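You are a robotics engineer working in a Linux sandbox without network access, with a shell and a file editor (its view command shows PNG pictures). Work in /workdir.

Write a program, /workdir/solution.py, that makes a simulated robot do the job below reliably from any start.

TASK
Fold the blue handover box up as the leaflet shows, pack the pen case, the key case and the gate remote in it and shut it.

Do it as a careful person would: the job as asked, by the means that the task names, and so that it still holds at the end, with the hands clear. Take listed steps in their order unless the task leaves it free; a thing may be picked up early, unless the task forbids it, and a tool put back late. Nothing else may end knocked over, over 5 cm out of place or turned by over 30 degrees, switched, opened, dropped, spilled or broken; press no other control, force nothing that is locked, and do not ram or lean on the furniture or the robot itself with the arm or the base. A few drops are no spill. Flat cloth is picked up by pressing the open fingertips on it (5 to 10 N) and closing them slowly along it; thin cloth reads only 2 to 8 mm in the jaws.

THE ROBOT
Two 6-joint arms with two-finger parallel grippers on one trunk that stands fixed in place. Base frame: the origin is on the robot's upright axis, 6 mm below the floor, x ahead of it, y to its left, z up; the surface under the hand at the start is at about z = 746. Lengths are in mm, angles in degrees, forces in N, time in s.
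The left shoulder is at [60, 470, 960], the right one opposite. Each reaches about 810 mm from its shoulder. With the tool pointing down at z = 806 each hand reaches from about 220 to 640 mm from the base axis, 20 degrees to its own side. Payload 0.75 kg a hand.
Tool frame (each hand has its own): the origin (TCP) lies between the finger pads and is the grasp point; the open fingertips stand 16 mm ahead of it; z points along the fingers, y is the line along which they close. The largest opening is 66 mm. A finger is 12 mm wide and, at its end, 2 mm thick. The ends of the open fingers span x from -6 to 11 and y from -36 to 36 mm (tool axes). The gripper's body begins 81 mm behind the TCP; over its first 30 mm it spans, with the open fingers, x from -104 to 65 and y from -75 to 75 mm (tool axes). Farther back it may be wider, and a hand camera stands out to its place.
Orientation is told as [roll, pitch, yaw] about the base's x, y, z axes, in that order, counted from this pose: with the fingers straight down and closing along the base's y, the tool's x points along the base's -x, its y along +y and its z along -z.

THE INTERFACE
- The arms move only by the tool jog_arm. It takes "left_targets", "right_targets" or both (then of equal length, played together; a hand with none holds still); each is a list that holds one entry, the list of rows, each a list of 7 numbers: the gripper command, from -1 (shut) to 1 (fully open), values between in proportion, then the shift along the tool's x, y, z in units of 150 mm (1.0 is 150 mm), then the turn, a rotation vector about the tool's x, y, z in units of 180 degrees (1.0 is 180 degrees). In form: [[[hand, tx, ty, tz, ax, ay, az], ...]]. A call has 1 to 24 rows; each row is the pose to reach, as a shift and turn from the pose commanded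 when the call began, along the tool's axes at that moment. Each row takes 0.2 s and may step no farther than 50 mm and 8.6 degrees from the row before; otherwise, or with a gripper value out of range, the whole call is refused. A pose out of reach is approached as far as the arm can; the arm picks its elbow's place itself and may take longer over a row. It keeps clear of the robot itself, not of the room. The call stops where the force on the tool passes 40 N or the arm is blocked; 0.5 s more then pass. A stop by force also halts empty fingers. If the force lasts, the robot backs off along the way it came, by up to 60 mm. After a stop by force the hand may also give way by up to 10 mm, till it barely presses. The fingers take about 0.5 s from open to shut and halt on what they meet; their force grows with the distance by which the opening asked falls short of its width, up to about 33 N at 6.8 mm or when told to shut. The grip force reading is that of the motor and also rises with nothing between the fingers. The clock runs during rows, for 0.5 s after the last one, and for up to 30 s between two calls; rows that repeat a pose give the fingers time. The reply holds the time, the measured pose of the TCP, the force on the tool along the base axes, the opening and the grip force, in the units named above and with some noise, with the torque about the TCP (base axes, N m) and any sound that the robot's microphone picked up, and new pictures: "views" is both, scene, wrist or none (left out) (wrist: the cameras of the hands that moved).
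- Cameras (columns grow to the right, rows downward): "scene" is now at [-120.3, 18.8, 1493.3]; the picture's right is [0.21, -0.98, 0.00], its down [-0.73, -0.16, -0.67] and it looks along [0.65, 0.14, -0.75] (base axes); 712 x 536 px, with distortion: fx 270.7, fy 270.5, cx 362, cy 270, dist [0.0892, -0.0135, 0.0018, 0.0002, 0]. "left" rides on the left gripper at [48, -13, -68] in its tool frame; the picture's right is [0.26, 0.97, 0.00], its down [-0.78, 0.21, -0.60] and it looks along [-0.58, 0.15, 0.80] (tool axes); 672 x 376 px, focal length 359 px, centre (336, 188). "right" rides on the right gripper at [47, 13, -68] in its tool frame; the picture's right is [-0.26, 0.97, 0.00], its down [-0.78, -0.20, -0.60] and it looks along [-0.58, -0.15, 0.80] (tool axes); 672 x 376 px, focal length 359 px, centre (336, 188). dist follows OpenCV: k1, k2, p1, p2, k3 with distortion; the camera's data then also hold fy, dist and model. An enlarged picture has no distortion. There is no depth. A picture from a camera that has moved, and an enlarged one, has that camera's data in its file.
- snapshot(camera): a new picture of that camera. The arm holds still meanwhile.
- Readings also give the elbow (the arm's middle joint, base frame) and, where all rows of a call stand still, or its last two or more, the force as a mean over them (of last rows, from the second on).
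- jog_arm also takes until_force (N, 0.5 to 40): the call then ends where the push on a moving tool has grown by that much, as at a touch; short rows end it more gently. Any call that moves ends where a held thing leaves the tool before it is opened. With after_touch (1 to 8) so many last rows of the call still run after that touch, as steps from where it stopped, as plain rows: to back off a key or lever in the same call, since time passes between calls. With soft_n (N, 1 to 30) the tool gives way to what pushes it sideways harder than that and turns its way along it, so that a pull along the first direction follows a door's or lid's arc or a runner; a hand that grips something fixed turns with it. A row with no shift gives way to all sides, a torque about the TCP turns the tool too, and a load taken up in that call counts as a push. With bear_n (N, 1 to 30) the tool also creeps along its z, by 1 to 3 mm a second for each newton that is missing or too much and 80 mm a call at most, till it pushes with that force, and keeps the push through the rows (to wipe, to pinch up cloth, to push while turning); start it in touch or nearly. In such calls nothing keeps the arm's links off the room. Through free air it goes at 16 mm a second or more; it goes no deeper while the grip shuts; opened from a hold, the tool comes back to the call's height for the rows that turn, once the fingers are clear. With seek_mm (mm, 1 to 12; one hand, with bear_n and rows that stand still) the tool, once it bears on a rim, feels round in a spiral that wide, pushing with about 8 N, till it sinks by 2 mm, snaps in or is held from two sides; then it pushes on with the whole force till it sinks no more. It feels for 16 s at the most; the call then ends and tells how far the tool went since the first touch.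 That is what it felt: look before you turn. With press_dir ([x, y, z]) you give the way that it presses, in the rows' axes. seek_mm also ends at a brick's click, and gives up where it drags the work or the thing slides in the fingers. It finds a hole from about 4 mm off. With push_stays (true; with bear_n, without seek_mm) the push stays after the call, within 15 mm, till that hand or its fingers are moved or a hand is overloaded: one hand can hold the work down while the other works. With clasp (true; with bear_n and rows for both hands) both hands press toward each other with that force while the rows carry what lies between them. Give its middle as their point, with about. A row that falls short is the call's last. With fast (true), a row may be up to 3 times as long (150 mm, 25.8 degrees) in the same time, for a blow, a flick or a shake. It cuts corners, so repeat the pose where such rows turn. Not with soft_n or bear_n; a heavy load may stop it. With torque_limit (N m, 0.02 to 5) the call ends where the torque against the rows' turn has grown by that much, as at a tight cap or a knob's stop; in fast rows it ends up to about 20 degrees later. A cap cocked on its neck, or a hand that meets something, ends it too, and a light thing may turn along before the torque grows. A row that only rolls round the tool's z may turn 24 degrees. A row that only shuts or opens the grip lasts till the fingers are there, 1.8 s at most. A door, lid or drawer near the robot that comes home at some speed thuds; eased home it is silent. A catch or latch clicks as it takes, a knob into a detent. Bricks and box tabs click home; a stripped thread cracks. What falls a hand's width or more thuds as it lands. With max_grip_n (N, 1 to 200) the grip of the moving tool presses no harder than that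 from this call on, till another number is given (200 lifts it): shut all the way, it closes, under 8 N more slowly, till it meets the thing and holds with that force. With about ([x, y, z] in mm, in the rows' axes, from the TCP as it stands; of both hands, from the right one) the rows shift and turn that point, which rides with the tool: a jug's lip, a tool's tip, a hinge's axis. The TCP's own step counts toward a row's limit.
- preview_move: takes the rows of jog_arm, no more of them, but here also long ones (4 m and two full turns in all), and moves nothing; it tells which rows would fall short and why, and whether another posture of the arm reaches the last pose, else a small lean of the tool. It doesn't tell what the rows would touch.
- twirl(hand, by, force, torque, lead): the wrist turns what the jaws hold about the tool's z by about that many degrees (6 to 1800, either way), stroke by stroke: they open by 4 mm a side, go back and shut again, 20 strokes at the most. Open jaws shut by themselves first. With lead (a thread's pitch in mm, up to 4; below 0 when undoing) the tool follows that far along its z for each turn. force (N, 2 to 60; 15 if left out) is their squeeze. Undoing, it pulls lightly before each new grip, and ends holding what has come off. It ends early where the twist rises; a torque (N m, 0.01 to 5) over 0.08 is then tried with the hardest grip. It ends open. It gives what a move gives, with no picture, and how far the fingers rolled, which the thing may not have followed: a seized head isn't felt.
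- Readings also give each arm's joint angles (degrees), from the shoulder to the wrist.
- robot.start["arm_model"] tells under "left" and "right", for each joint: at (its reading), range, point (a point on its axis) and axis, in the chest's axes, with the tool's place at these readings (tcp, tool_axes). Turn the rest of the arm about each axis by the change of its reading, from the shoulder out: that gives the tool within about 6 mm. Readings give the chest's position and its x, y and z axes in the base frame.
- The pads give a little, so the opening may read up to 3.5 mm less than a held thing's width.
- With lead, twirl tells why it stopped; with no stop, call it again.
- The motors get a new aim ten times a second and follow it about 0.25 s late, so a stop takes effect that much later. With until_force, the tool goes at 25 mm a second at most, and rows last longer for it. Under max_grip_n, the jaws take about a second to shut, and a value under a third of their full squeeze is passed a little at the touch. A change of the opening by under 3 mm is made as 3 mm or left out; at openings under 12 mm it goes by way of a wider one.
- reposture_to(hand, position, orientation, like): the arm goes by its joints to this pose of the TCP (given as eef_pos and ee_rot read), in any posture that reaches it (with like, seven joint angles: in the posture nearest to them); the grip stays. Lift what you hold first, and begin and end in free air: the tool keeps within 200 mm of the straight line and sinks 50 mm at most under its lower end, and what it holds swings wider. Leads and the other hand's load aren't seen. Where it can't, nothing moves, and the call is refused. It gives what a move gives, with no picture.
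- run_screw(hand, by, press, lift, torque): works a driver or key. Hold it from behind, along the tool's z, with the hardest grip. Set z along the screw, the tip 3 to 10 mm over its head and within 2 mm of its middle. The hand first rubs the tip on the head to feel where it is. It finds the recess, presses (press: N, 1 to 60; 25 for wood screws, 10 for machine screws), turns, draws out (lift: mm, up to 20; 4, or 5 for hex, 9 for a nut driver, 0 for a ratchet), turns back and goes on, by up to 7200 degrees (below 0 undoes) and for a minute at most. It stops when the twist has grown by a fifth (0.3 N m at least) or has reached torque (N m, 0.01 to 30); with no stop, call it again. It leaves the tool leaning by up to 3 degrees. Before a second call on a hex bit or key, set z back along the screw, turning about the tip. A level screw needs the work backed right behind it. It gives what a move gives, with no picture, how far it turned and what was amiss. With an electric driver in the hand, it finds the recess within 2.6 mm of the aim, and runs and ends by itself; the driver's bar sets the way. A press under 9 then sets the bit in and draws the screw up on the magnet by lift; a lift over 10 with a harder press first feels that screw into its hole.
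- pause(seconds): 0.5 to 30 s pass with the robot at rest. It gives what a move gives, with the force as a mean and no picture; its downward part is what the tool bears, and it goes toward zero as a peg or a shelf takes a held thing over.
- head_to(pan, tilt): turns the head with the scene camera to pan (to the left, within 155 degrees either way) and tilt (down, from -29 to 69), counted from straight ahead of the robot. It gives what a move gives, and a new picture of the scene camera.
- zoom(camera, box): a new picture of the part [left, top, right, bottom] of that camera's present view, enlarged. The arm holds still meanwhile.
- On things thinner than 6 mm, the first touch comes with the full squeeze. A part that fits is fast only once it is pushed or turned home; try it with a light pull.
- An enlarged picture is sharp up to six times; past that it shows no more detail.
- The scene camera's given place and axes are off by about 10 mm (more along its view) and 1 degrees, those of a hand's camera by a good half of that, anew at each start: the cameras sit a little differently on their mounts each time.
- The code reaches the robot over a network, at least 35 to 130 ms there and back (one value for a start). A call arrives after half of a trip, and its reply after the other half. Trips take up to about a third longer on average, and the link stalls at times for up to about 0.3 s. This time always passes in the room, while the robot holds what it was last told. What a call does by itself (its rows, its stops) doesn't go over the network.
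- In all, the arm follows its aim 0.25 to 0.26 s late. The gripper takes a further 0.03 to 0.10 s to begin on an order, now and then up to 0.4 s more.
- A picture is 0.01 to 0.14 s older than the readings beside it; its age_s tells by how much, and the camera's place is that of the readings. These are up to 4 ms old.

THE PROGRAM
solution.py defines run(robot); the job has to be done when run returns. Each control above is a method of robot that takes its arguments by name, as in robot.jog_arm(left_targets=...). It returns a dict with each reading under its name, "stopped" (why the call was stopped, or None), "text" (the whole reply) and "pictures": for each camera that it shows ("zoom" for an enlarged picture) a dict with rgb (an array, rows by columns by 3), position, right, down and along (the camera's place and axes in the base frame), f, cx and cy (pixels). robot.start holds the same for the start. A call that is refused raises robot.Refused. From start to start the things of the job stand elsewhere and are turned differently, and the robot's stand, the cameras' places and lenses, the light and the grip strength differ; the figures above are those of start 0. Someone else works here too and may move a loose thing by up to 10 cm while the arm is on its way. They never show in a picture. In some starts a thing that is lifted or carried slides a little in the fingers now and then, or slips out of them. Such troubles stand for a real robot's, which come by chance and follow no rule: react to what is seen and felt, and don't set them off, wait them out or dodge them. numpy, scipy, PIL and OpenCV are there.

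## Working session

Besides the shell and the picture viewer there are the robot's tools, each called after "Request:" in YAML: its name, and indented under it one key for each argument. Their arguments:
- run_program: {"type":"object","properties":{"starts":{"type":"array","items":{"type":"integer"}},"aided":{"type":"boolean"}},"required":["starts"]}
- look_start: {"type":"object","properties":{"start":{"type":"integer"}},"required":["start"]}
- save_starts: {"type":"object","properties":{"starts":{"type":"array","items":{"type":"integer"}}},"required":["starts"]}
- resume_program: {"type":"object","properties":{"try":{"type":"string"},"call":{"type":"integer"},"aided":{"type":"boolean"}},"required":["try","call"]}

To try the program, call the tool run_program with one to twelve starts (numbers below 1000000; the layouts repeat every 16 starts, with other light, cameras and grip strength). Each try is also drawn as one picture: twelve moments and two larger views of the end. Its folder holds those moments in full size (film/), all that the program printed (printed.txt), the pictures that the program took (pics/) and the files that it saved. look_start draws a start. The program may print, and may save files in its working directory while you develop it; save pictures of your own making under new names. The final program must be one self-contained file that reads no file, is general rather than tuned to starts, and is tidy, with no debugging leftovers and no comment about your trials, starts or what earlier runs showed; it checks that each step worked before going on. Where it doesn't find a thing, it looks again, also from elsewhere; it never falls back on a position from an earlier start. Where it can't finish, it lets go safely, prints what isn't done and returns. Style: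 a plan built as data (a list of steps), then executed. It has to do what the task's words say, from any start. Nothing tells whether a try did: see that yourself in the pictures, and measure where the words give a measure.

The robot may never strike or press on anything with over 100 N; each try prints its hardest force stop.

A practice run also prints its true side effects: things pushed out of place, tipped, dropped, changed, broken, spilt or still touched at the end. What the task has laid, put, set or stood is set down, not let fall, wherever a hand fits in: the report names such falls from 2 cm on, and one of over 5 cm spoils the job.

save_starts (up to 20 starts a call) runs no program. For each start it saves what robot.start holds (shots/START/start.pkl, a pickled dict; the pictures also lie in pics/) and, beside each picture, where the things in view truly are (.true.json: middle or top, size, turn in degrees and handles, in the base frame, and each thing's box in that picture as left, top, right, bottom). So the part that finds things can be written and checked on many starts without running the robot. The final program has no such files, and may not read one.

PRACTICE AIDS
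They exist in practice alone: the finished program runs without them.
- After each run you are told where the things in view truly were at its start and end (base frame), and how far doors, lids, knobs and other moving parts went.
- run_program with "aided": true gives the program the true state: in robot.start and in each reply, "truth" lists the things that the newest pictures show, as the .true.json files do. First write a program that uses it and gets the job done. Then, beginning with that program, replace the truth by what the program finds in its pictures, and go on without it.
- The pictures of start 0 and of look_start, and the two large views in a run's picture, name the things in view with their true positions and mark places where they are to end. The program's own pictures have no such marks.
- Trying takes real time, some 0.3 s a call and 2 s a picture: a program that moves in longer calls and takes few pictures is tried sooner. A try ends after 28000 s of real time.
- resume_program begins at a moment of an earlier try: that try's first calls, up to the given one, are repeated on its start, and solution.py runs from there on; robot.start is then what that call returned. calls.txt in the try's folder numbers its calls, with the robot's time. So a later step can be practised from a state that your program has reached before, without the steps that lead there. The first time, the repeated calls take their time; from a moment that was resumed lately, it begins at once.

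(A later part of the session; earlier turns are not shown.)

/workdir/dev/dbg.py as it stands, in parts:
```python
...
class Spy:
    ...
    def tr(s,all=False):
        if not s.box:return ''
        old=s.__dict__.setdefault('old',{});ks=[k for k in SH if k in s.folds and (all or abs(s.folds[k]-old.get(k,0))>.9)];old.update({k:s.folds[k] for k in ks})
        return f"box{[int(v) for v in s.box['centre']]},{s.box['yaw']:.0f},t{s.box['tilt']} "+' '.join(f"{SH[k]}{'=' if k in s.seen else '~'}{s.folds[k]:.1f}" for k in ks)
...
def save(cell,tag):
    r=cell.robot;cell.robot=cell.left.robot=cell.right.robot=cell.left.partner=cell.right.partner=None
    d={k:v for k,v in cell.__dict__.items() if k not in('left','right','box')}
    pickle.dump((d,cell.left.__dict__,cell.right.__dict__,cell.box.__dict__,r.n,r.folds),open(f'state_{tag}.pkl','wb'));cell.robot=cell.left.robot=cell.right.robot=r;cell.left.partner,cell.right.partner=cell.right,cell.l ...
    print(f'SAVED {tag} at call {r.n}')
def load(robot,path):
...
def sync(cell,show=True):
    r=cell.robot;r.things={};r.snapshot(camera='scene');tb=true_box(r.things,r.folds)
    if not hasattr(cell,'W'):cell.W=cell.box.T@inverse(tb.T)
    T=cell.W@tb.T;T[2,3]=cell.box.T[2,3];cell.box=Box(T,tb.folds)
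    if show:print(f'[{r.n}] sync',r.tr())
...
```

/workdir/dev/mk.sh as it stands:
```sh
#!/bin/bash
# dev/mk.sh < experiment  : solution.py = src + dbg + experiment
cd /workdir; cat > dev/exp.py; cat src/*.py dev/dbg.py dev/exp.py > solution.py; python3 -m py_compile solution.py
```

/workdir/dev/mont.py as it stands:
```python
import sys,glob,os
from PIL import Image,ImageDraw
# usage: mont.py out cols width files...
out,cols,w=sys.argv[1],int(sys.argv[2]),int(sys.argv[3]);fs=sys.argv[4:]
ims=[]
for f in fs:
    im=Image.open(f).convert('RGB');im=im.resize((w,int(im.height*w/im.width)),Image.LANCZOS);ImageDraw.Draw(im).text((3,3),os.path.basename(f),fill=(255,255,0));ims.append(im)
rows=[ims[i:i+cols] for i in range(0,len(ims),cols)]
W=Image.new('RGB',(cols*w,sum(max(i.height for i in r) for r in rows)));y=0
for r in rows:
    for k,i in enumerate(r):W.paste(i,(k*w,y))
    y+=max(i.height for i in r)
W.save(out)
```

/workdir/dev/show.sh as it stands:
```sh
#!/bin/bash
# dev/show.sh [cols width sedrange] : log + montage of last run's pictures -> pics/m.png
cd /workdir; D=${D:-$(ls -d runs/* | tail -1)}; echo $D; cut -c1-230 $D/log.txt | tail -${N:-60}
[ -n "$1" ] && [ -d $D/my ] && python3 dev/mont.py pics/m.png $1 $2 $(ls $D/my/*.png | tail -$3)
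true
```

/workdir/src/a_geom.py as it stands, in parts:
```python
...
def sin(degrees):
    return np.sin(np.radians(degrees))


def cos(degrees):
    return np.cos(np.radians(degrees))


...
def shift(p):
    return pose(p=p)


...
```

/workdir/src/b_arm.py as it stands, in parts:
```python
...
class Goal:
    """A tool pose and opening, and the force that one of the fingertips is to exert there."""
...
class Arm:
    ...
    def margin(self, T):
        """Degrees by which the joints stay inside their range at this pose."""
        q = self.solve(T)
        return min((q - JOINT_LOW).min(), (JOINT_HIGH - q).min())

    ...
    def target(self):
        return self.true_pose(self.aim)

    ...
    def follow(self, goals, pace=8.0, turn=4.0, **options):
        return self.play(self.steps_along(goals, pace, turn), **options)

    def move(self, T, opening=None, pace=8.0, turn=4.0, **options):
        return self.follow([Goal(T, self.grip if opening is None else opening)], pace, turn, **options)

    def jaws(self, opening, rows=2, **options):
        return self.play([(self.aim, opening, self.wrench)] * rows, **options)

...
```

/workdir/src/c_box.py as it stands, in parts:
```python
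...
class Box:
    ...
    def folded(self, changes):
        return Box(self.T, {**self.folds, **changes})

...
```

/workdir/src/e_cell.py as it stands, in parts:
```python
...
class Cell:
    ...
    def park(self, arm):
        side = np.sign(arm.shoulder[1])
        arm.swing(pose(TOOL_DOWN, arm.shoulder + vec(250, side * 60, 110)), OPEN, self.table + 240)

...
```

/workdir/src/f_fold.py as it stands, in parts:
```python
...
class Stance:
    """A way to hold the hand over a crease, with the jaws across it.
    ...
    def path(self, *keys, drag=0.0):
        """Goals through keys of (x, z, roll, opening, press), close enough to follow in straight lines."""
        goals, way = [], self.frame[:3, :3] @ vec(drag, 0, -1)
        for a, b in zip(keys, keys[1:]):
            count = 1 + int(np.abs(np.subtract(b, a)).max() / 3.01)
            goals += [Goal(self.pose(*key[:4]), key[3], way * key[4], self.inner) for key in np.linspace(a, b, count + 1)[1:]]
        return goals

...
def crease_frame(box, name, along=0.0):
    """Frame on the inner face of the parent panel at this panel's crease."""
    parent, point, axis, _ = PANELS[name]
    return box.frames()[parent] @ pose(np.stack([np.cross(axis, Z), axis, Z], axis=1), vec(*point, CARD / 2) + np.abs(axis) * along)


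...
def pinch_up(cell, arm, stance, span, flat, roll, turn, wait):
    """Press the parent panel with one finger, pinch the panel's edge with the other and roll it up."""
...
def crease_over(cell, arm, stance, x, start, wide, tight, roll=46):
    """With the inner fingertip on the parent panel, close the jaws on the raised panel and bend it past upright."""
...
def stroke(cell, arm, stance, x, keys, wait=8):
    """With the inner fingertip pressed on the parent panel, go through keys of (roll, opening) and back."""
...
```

```bash
cd /workdir && cp dev/exp.py dev/exp_back.py
sed -n '/^@experiment/,$p' runs/040_start0/solution.py; cut -c1-170 runs/040_start0/log.txt | grep -v pressed | head -40
```

```text
@experiment
def run(robot):
  cell=load(robot,'036_start0/state_moved.pkl');a,b=cell.left,cell.right;arm=a
  for name,al in ((('side',1),0),(('side',-1),0)):
    for k in range(7):
      sync(cell);rest=cell.box.folds[name]
      stance=Stance(crease_frame(cell.box,name,al),0,-name[1])
      if rest>32:break
      pinch_up(cell,arm,stance,SIDE_H,rest)
    else: return
    crease_over(cell,arm,stance,SIDE_H,rest,48)
    sync(cell);note(cell,'done',arm,0,'s')
  cell.park(arm);sync(cell);note(cell,'sides',arm,0,'sl')
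  save(cell,'sides')
[53] sync box[422, 279, 748],-5,t0 
[57 121s] pinched -1.8 aim [87.6  0.   2.3] tip [88.   1.   2.4] F [ 5.2 -2.1 21.4] w 58.7 12.4 box[423, 279, 748],-5,t0 R=0.6
[58 125s] rolled 14.2 aim [89.4  0.   2.8] tip [87.1  1.1  2.9] F [10.3 -1.8 20.3] w 57.8 13.5 box[423, 279, 748],-5,t0 R=19.4
[59 134s] held 14.2 aim [89.4  0.   2.8] tip [86.8  1.1  2.9] F [ 8.6 -0.6 21.9] w 57.8 13.0 box[422, 279, 748],-5,t0 R=19.3
[61] sync box[426, 277, 748],-5,t0 R=6.0
[64 143s] pinched 0.1 aim [89.5  0.   2.6] tip [91.3 -0.9  2.6] F [ 4.8 -1.3 20.6] w 54.1 13.4 box[426, 277, 748],-5,t0 R=7.0
[65 147s] rolled 23.7 aim [91.4  0.   4.4] tip [86.5  0.6  3. ] F [ 8.2 -1.8 20.3] w 48.8 5.6 box[417, 278, 748],-4,t0 R=29.9
[66 152s] held 23.8 aim [91.4  0.   4.4] tip [86.4  0.7  3. ] F [ 7.2 -1.  21.5] w 48.8 4.5 box[417, 278, 748],-4,t0 R=29.9
[68] sync box[418, 277, 748],-4,t0 R=11.1
[71 162s] pinched 0.7 aim [87.1  0.   2.4] tip [87.7 -0.7  2.4] F [ 6.5 -3.1 22.2] w 57.8 12.7 box[419, 277, 748],-4,t0 R=12.4
[72 166s] rolled 42.6 aim [92.9 -0.   7.4] tip [86.9 -0.1  3.7] F [ 0.4  1.5 22.8] w 46.9 5.9 box[410, 277, 748],-3,t0 R=52.2 F=0.5
[73 170s] held 42.6 aim [92.9 -0.   7.4] tip [86.9 -0.1  3.7] F [ 0.1  2.4 23.4] w 46.9 6.3 box[410, 277, 748],-3,t0 R=52.2 F=0.5
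[75] sync box[413, 276, 748],-3,t0 R=22.0 F=0.4
[79 182s] pinched 0.5 aim [88.8  0.   2.5] tip [89.4 -0.2  2.4] F [ 5.9 -1.4 19.6] w 50.8 8.9 box[413, 276, 748],-3,t0 R=24.6 F=0.4
[80 185s] rolled 42.3 aim [91.9 -0.   6.5] tip [83.9  1.   3.1] F [ 5.2 -0.6 20.5] w 42.6 5.2 box[403, 276, 748],-1,t0 R=68.2
[81 189s] held 42.3 aim [91.9 -0.   6.5] tip [83.9  1.2  3.1] F [ 4.  -0.9 23. ] w 42.6 5.0 box[403, 276, 748],-1,t0 R=68.3
[83] sync box[404, 276, 748],-1,t0 R=28.3 F=0.3
[87 201s] pinched -0.3 aim [91.8  0.   2.3] tip [88.9  0.   2.3] F [ 1.9 -0.9 24.5] w 41.9 4.4 box[405, 276, 748],-1,t0 R=42.3 F=0.3
[88 205s] rolled 42.4 aim [90.5  0.   5. ] tip [83.5  1.2  3.1] F [ 3.3  0.8 24.9] w 37.6 0.0 box[401, 276, 748],-1,t0 R=88.4 F=0.3
[89 209s] held 42.4 aim [90.7  0.   5.1] tip [83.5  1.1  3.1] F [ 2.4  1.  25.6] w 37.3 0.1 box[401, 276, 748],-1,t0 R=88.3 F=0.3
[91] sync box[398, 276, 748],-1,t0 R=48.7 F=0.3
[98 225s] shut aim [88.   0.   2.5] tip [94.5  0.9  2.6] F [ 8.1 -2.9 14.3] w 2.0 32.9 box[398, 275, 748],-1,t0 R=89.3
[100 238s] over 48.4 aim [88.3  0.   3. ] tip [90.9  2.1  2.8] F [-1.5  1.7 16.6] w 2.0 32.7 box[398, 275, 748],0,t0 L=0.5 R=135.6 RF=-2.4 RB=-2.4
[104] sync box[396, 275, 748],-1,t0 L=0.5 R=80.1 RF=-1.2 RB=-1.2
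[105 247s] done aim [100.5   0.3  73.7] tip [101.2   1.   70.3] F [ 0.  -0.4 -4. ] w 28.4 0.1 box[396, 275, 748],-1,t0 L=0.5 R=80.1 RF=-1.2 RB=-1.2
[106] sync box[396, 275, 748],-1,t0 L=0.5 R=80.1 RF=-1.2 RB=-1.2
[109 256s] pinched -2.0 aim [-90.1  -0.    2. ] tip [-91.6   1.3   2.1] F [-4.6  3.8 33. ] w 53.5 12.7 box[395, 275, 748],-1,t0 L=0.7 R=80.1 RF=-1.2 LB=0.5 RB~-1.2
[110 260s] rolled 14.5 aim [-89.5  -0.    2.6] tip [-91.4   0.8   2.4] F [-10.6   1.1  29.2] w 52.5 14.5 box[395, 274, 748],-1,t0 L=18.1 R=80.1 RF=-1.2 LB=0.5 RB=-1.2
[111 269s] held 14.5 aim [-89.5  -0.    2.6] tip [-91.    0.8   2.2] F [-8.9  2.  29. ] w 52.5 14.2 box[396, 274, 748],-1,t0 L=18.0 R=80.1 RF=-1.2 LB=0.5 RB=-1.2
  TXT 112 stopped in row 2 (left hand): the force on the tool passed its limit at 54 N (the readings are from after the stop); the commanded pose is now the measured one
[113] sync box[396, 274, 748],-1,t0 L=5.2 R=80.0 RF=-1.2 LB=0.5 RB~-1.2
  TXT 120 stopped in row 7 (left hand): the force on the tool passed its limit at 59 N (the readings are from after the stop); the commanded pose is now the measured one
[120 281s] pinched -1.8 aim [-90.3   0.9   2.2] tip [-90.3   0.9   2.2] F [-1.3  0.5  6. ] w 55.1 0.1 box[398, 274, 748],-1,t0 L=5.3 R=79.9 RF=-1.2 LB=0.5 RB~-1.2
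[121 286s] rolled 23.8 aim [-92.1   0.    4.2] tip [-90.5  -0.2   3. ] F [-8.8  0.2 18.9] w 48.2 5.0 box[399, 273, 748],-1,t0 L=30.7 R=79.9 RF=-1.2 LB=0.5 RB=-1.2
[122 291s] held 24.0 aim [-92.1   0.    4.2] tip [-90.    0.    2.9] F [-8.2  1.  17.5] w 48.2 5.5 box[400, 273, 748],-2,t0 L=30.8 R=79.9 RF=-1.2 LB=0.5 RB=-1.2
[124] sync box[405, 273, 748],-1,t0 L=14.2 R=79.9 RF=-1.2 LB=0.5 RB~-1.2
[129 302s] pinched 0.3 aim [-89.   -0.    2.1] tip [-91.2   1.2   2.1] F [-5.8  3.3 33.7] w 53.1 12.8 box[403, 273, 748],-1,t0 L=14.4 R=79.9 RF=-1.2 LB=0.5 RB~-1.2
[130 306s] rolled 43.1 aim [-91.2   0.    5.5] tip [-93.7  -0.2   3.6] F [-11.3  -0.5  22.3] w 46.9 10.0 box[404, 273, 748],-1,t0 L=57.4 R=79.8 RF=-1.1 LB=0.5 RB=-1.2
[131 310s] held 43.1 aim [-91.2   0.    5.5] tip [-93.6  -0.2   3.6] F [-8.2 -1.8 20.9] w 46.9 10.2 box[405, 273, 748],-1,t0 L=57.5 R=79.8 RF=-1.1 LB=0.5 RB=-1.2
[133] sync box[409, 273, 748],-1,t0 L=22.9 R=79.7 RF=-1.1 LB=0.5 RB~-1.2
```

```bash
cd /workdir && dev/mk.sh <<'E'
def pick(arm,frame,K,pitches,inners=(1,-1)):
  S=[Stance(frame,p,i) for p in pitches for i in inners]
  M=[min(arm.margin(g.T) for g in s.path(*K)[::3]) for s in S];print(np.array(M))
  return S[int(np.argmax(np.minimum(M,6)))]
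@experiment
def run(robot):
  cell=load(robot,'069_start0/state_v.pkl');a,b=cell.left,cell.right;robot.tr()
  b.follow([Goal(b.tool,0)]*2);b.jaws(28,3);b.move(b.target@shift(-Z*70));cell.park(b);sync(cell)
  for name in(('wing',1),('wing',-1),'flap'):
    L=42.8;al=0 if name=='flap' else 215
    for k in range(8):
      rest=cell.box.folds[name]
      if rest>(100 if name=='flap' else 88):break
      st=pick(a,crease_frame(cell.box.folded({'back':0,'lid':0}),name,al),[(5,0,-3,50,0),(5,0,46,30,0)],(0,-17,17))
      if rest<27:pinch_up(cell,a,st,L*(cos(rest)-.09*sin(rest)),rest<6,*((16,1,8) if rest<1.5 else (25,1.5,5) if rest<7 else (45,3,6)))
      elif rest<70:crease_over(cell,a,st,5,0,L*cos(rest)+15,0)
      else:stroke(cell,a,st,46,[(0,66),(30,56),(36,28),(8,17)] if name=='flap' else [(0,66),(30,56),(36,28),(34,21)])
      sync(cell)
      if rest>=70:break
    save(cell,'w')
E
```

```text
(no output)
```

Request:
resume_program:
  try: "069_start0"
  call: 490
  aided: true

```text
start 0: the program ran to its end; ended at 1716 s after 158 calls; force stops 5, the hardest at 53 N; side effects: none; picture: runs/070_start0/film.png
truly, at the start (base frame, mm): blue handover box middle [463.0, 194.0, 748.0], turned -6.0 degrees; pen case middle [538.0, -149.0, 761.0], turned -81.0 degrees; blue handover box inside top [464.0, 196.0, 749.0], turned -6.0 degrees; key case middle [408.0, -139.0, 761.0], turned -78.0 degrees; gate remote middle [477.0, -176.0, 760.0], turned -90.0 degrees; blue handover box left front ear middle [333.0, 103.0, 748.0], turned to -0.0 degrees (shut 90.0, open 0.0); blue handover box left side middle [344.0, 207.0, 748.0], turned to 0.0 degrees (shut 90.0, open 0.0); handover goods tray middle [475.0, -156.0, 751.0], turned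 -83.0 degrees; blue handover box front wall middle [452.0, 90.0, 748.0], turned to -0.0 degrees (shut 90.0, open 0.0); blue handover box wall top middle [449.0, 61.0, 748.0], turned to -0.0 degrees (shut 90.0, open 0.0); blue handover box left back ear middle [356.0, 311.0, 748.0], turned to 0.0 degrees (shut 90.0, open 0.0); blue handover box inner wall middle [446.0, 33.0, 748.0], turned to -0.0 degrees (shut 90.0, open 0.0); blue handover box back wall middle [475.0, 298.0, 748.0], turned to -0.0 degrees (shut 90.0, open 0.0); blue handover box right front ear middle [571.0, 77.0, 748.0], turned to -0.0 degrees (shut 90.0, open 0.0); blue handover box right side middle [582.0, 181.0, 748.0], turned to 0.0 degrees (shut 90.0, open 0.0); blue handover box left lid wing middle [377.0, 412.0, 748.0], turned to 0.0 degrees (shut 90.0, open 0.0)
truly, at the end (base frame, mm): blue handover box middle [484.0, 100.0, 748.0], turned 17.0 degrees; pen case middle [539.0, -151.0, 761.0], turned -81.0 degrees; blue handover box inside top [483.0, 101.0, 749.0], turned 17.0 degrees; key case middle [409.0, -141.0, 761.0], turned -78.0 degrees; gate remote middle [478.0, -178.0, 760.0], turned -90.0 degrees; blue handover box lid middle [423.0, 294.0, 755.0], turned to -0.7 degrees (shut 90.0, open 0.0); blue handover box left lid wing middle [334.0, 269.0, 775.0], turned to 79.4 degrees (shut 90.0, open 0.0); blue handover box right lid wing middle [512.0, 324.0, 775.0], turned to 78.9 degrees (shut 90.0, open 0.0); blue handover box back wall middle [453.0, 200.0, 750.0], turned to 3.8 degrees (shut 90.0, open 0.0); blue handover box left back ear middle [398.0, 155.0, 774.0], turned to 85.4 degrees (shut 90.0, open 0.0); blue handover box right back ear middle [524.0, 193.0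, 774.0], turned to 85.6 degrees (shut 90.0, open 0.0); blue handover box left side middle [394.0, 72.0, 774.0], turned to 89.3 degrees (shut 90.0, open 0.0); blue handover box right side middle [574.0, 128.0, 774.0], turned to 89.3 degrees (shut 90.0, open 0.0); blue handover box inner wall middle [505.0, 31.0, 774.0], turned to 88.6 degrees (shut 90.0, open 0.0); blue handover box wall top middle [506.0, 27.0, 799.0], turned to 90.6 degrees (shut 90.0, open 0.0); blue handover box front wall middle [507.0, 24.0, 774.0], turned to 89.4 degrees (shut 90.0, open 0.0)
truly, parts that move: blue handover box left front ear turns from 90 (shut) to 0 (open) degrees: -0 at the start, -0 to 89.6 on the way, 89.6 at the end; blue handover box left side turns from 90 (shut) to 0 (open) degrees: 0 at the start, 0 to 89.5 on the way, 89.3 at the end; blue handover box front wall turns from 90 (shut) to 0 (open) degrees: -0 at the start, -0 to 90.4 on the way, 89.4 at the end; blue handover box wall top turns from 90 (shut) to 0 (open) degrees: -0 at the start, -0 to 92.8 on the way, 90.6 at the end; blue handover box left back ear turns from 90 (shut) to 0 (open) degrees: 0 at the start, 0 to 88.9 on the way, 85.4 at the end; blue handover box inner wall turns from 90 (shut) to 0 (open) degrees: -0 at the start, -0 to 88.6 on the way, 88.6 at the end; blue handover box back wall turns from 90 (shut) to 0 (open) degrees: -0 at the start, -0 to 79 on the way, 3.8 at the end; blue handover box right front ear turns from 90 (shut) to 0 (open) degrees: -0 at the start, -0 to -0 on the way, -0 at the end
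```

```bash
cd /workdir && N=100 dev/show.sh | grep -v pressed | cut -c1-150
```

```text
runs/070_start0
[496] sync box[414, 103, 748],-3,t0 T=90.8 B=1.5
[-0.6  0.2 -7.9 17.9  0.3 -0.5]
[500 1283s] pinched -2.4 tip [ 86.9 218.5   3.8] F [ 6.5 -0.1 24.8] w 48.8 13.3 box[415, 101, 751],-4,t2 
[502 1296s] held 14.6 tip [ 82.2 218.4   3.9] F [ 1.7  2.4 27.2] w 38.0 0.0 box[417, 98, 751],-2,t2 
[504] sync box[416, 99, 748],-2,t0 B=2.6
[ 0.3  1.1 -7.6 17.8 -0.3 -1.2]
[507 1306s] pinched -2.5 tip [ 89.4 217.1   3.7] F [11.8 -1.5 22.6] w 45.9 12.8 box[417, 98, 752],-3,t3 
[509 1320s] held 15.2 tip [ 83.6 217.1   4. ] F [15.4 -1.3 21.2] w 44.6 13.9 box[419, 95, 752],-1,t3 RW=19.6
[511] sync box[418, 95, 748],-1,t0 RW=6.4
[ 1.6  2.4 -6.7 18.2 -1.  -1.9]
[516 1330s] pinched -0.5 tip [ 87.2 219.    3.7] F [ 9.  -0.  20.8] w 45.9 12.8 box[418, 95, 752],-1,t3 
[518 1340s] held 23.8 tip [ 81.9 218.8   4. ] F [11.  -1.  19.4] w 42.2 9.1 box[422, 91, 753],2,t4 B=3.6 RW=32.4
[520] sync box[421, 91, 748],2,t0 RW=14.0
[ 3.6  4.4 -5.1 18.8 -3.5 -6.4]
[524 1351s] pinched 0.2 tip [ 86.9 218.8   3.9] F [ 8.2 -0.8 19.6] w 45.2 11.6 box[421, 91, 753],2,t4 RW=14.9
[526 1361s] held 43.5 tip [ 79.8 218.4   4.5] F [ 7.6 -1.4 20.8] w 39.3 10.4 box[426, 86, 754],5,t4 RW=59.0
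[529] sync box[426, 87, 748],5,t0 RW=31.8
[ 5.9  6.7 -3.5 19.4 -7.5 -4.5]
[532 1376s] shut tip [ 88.6 214.4   2.4] F [ 8.  -2.5 10.2] w 2.0 26.0 box[426, 86, 753],5,t4 RW=87.9
[536 1393s] over 45.3 tip [ 84.2 216.    2.7] F [ 2.  -1.   9.2] w 2.0 26.0 box[428, 87, 753],6,t4 RW=134.0
[540] sync box[426, 87, 748],6,t0 lid=-1.0 RW=79.3
[ 6.6  7.4 -2.4 20.1 -4.7 -4.3]
  TXT 545 left hand out of reach, approached as far as the arm can: row 21 (row 21: joint 6 at its end (1 is at the shoulder); short by 4.0 mm and 3.0
  TXT 546 left hand out of reach, approached as far as the arm can: row 2 (row 2: joint 6 at its end (1 is at the shoulder); short by 5.0 mm and 1.0 d
[547 1431s] over 27.0 tip [ 47.6 216.5   3.2] F [ 1.  -1.4  4.8] w 38.6 0.2 box[425, 86, 753],7,t4 RW=104.8
[551] sync box[426, 78, 748],13,t0 lid=-1.4 RW=79.1
SAVED w at call 551
[18.  17.1  2.9  2.4 24.1  9.3]
  TXT 559 left hand out of reach, approached as far as the arm can: row 1 (row 1: the arm would meet the robot's body; short by 5.0 mm and 0.0 degrees
[559 1457s] pinched 1.4 tip [-101.3  222.7   -0.1] F [ 4.7 -5.9 14.4] w 57.4 1.3 box[425, 79, 767],13,t10 
[561 1470s] held 18.6 tip [-110.1  242.2   -8.4] F [-6.5  2.2  7.1] w 38.9 0.0 box[392, 102, 832],21,t40 B=5.8
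[563] sync box[445, 93, 748],19,t0 B=2.2 lid=-0.8 LW=-1.3
[18.2 16.6  0.7  0.1 24.8  5.7]
[570 1485s] pinched -1.8 tip [-96.6 210.7   1. ] F [ 2.9 -3.8 18.3] w 39.6 2.9 box[438, 95, 765],19,t9 lid=-4.1
  TXT 571 stopped in row 13 (left hand): the force on the tool passed its limit at 40 N (the readings are from after the stop); the commanded pose is 
[572 1497s] held 4.0 tip [-96.7 210.    2.1] F [-0.7  0.9  9.6] w 35.0 0.2 box[439, 95, 755],19,t3 lid=-1.2
[574] sync box[446, 98, 748],19,t0 B=3.2
[17.9 17.   0.7  0.2 25.   5.9]
[579 1511s] pinched -2.3 tip [-85.6 215.3   1.9] F [ 1.5  1.9 34.7] w 45.9 12.9 box[445, 98, 753],19,t3 
[581 1525s] held 15.0 tip [-85.7 215.    2.1] F [-7.7  1.  26.1] w 44.9 13.6 box[445, 98, 753],19,t3 LW=19.0
  TXT 582 stopped in row 2 (left hand): the force on the tool passed its limit at 53 N (the readings are from after the stop); the commanded pose is n
[583] sync box[445, 98, 752],19,t3 LW=6.0
[17.7 16.8  0.7  0.1 25.2  5.9]
[588 1536s] pinched 0.0 tip [-84.1 215.9   2.1] F [ 2.3  0.3 25.4] w 46.9 12.7 box[444, 98, 753],19,t4 
[590 1547s] held 23.8 tip [-88.1 215.2   2.5] F [-9.4 -1.7 25.5] w 41.9 10.8 box[444, 98, 753],19,t4 LW=30.3
[592] sync box[445, 98, 749],19,t1 LW=12.5
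[17.8 16.9  0.7  0.1 25.1  5.9]
[596 1558s] pinched 0.2 tip [-84.3 212.6   2.2] F [ 1.2 -1.5 23. ] w 46.9 12.6 box[444, 98, 753],19,t4 
[598 1568s] held 42.9 tip [-88.  212.    3.5] F [-8.  -5.  21.6] w 39.6 11.6 box[444, 98, 753],18,t4 LW=55.0
[601] sync box[448, 103, 748],20,t0 LW=29.2
[17.7 16.   0.2 -0.4 25.4  5.2]
[605 1583s] shut tip [-81.2 211.5   5.4] F [-11.2   3.2  31. ] w 28.1 32.5 box[461, 105, 753],20,t4 LW=35.9
  TXT 606 stopped in row 12 (left hand): the force on the tool passed its limit at 40 N (the readings are from after the stop); the commanded pose is 
[608 1596s] over 13.7 tip [-77.7 209.8   7.2] F [ 2.1 -0.9  5.1] w 30.0 8.1 box[464, 104, 753],19,t4 LW=40.7
  TXT 609 stopped in row 6 (left hand): the force on the tool passed its limit at 41 N (the readings are from after the stop); the commanded pose is n
[611] sync box[476, 103, 748],18,t0 LW=29.5
[20.  19.1  4.4  3.8 21.7 10.3]
[616 1612s] shut tip [-82.  210.4   6.5] F [-13.7   5.2  32.9] w 26.4 32.8 box[487, 102, 753],17,t4 LW=37.5
  TXT 617 stopped in row 11 (left hand): the force on the tool passed its limit at 40 N (the readings are from after the stop); the commanded pose is 
[619 1625s] over 10.8 tip [-79.8 208.2  21.2] F [ 3.8  2.5 21.1] w 1.7 33.3 box[481, 98, 753],18,t4 LW=100.1
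[623] sync box[485, 101, 748],18,t0 lid=-1.1 LW=66.5
[21.  20.1  5.5  4.8 20.5 11.3]
[628 1645s] shut tip [-87.7 216.2   1.9] F [-5.2  3.6 19.2] w 1.7 32.8 box[484, 101, 753],17,t4 LW=90.3
[632 1663s] over 45.6 tip [-85.3 215.5   2.9] F [-5.   2.4 16.8] w 1.7 33.5 box[483, 99, 753],17,t4 LW=134.1
[636] sync box[484, 100, 748],17,t0 LW=79.4
SAVED w at call 636
[22.4 23.6 11.5 17.8  5.4  6.2]
[643 1703s] over 8.2 tip [ -0.8 235.2   2.4] F [-2.3  3.1 22.6] w 18.2 7.6 box[484, 100, 753],17,t4 flap=172.0
[647] sync box[484, 100, 748],17,t0 flap=103.2
SAVED w at call 647
```

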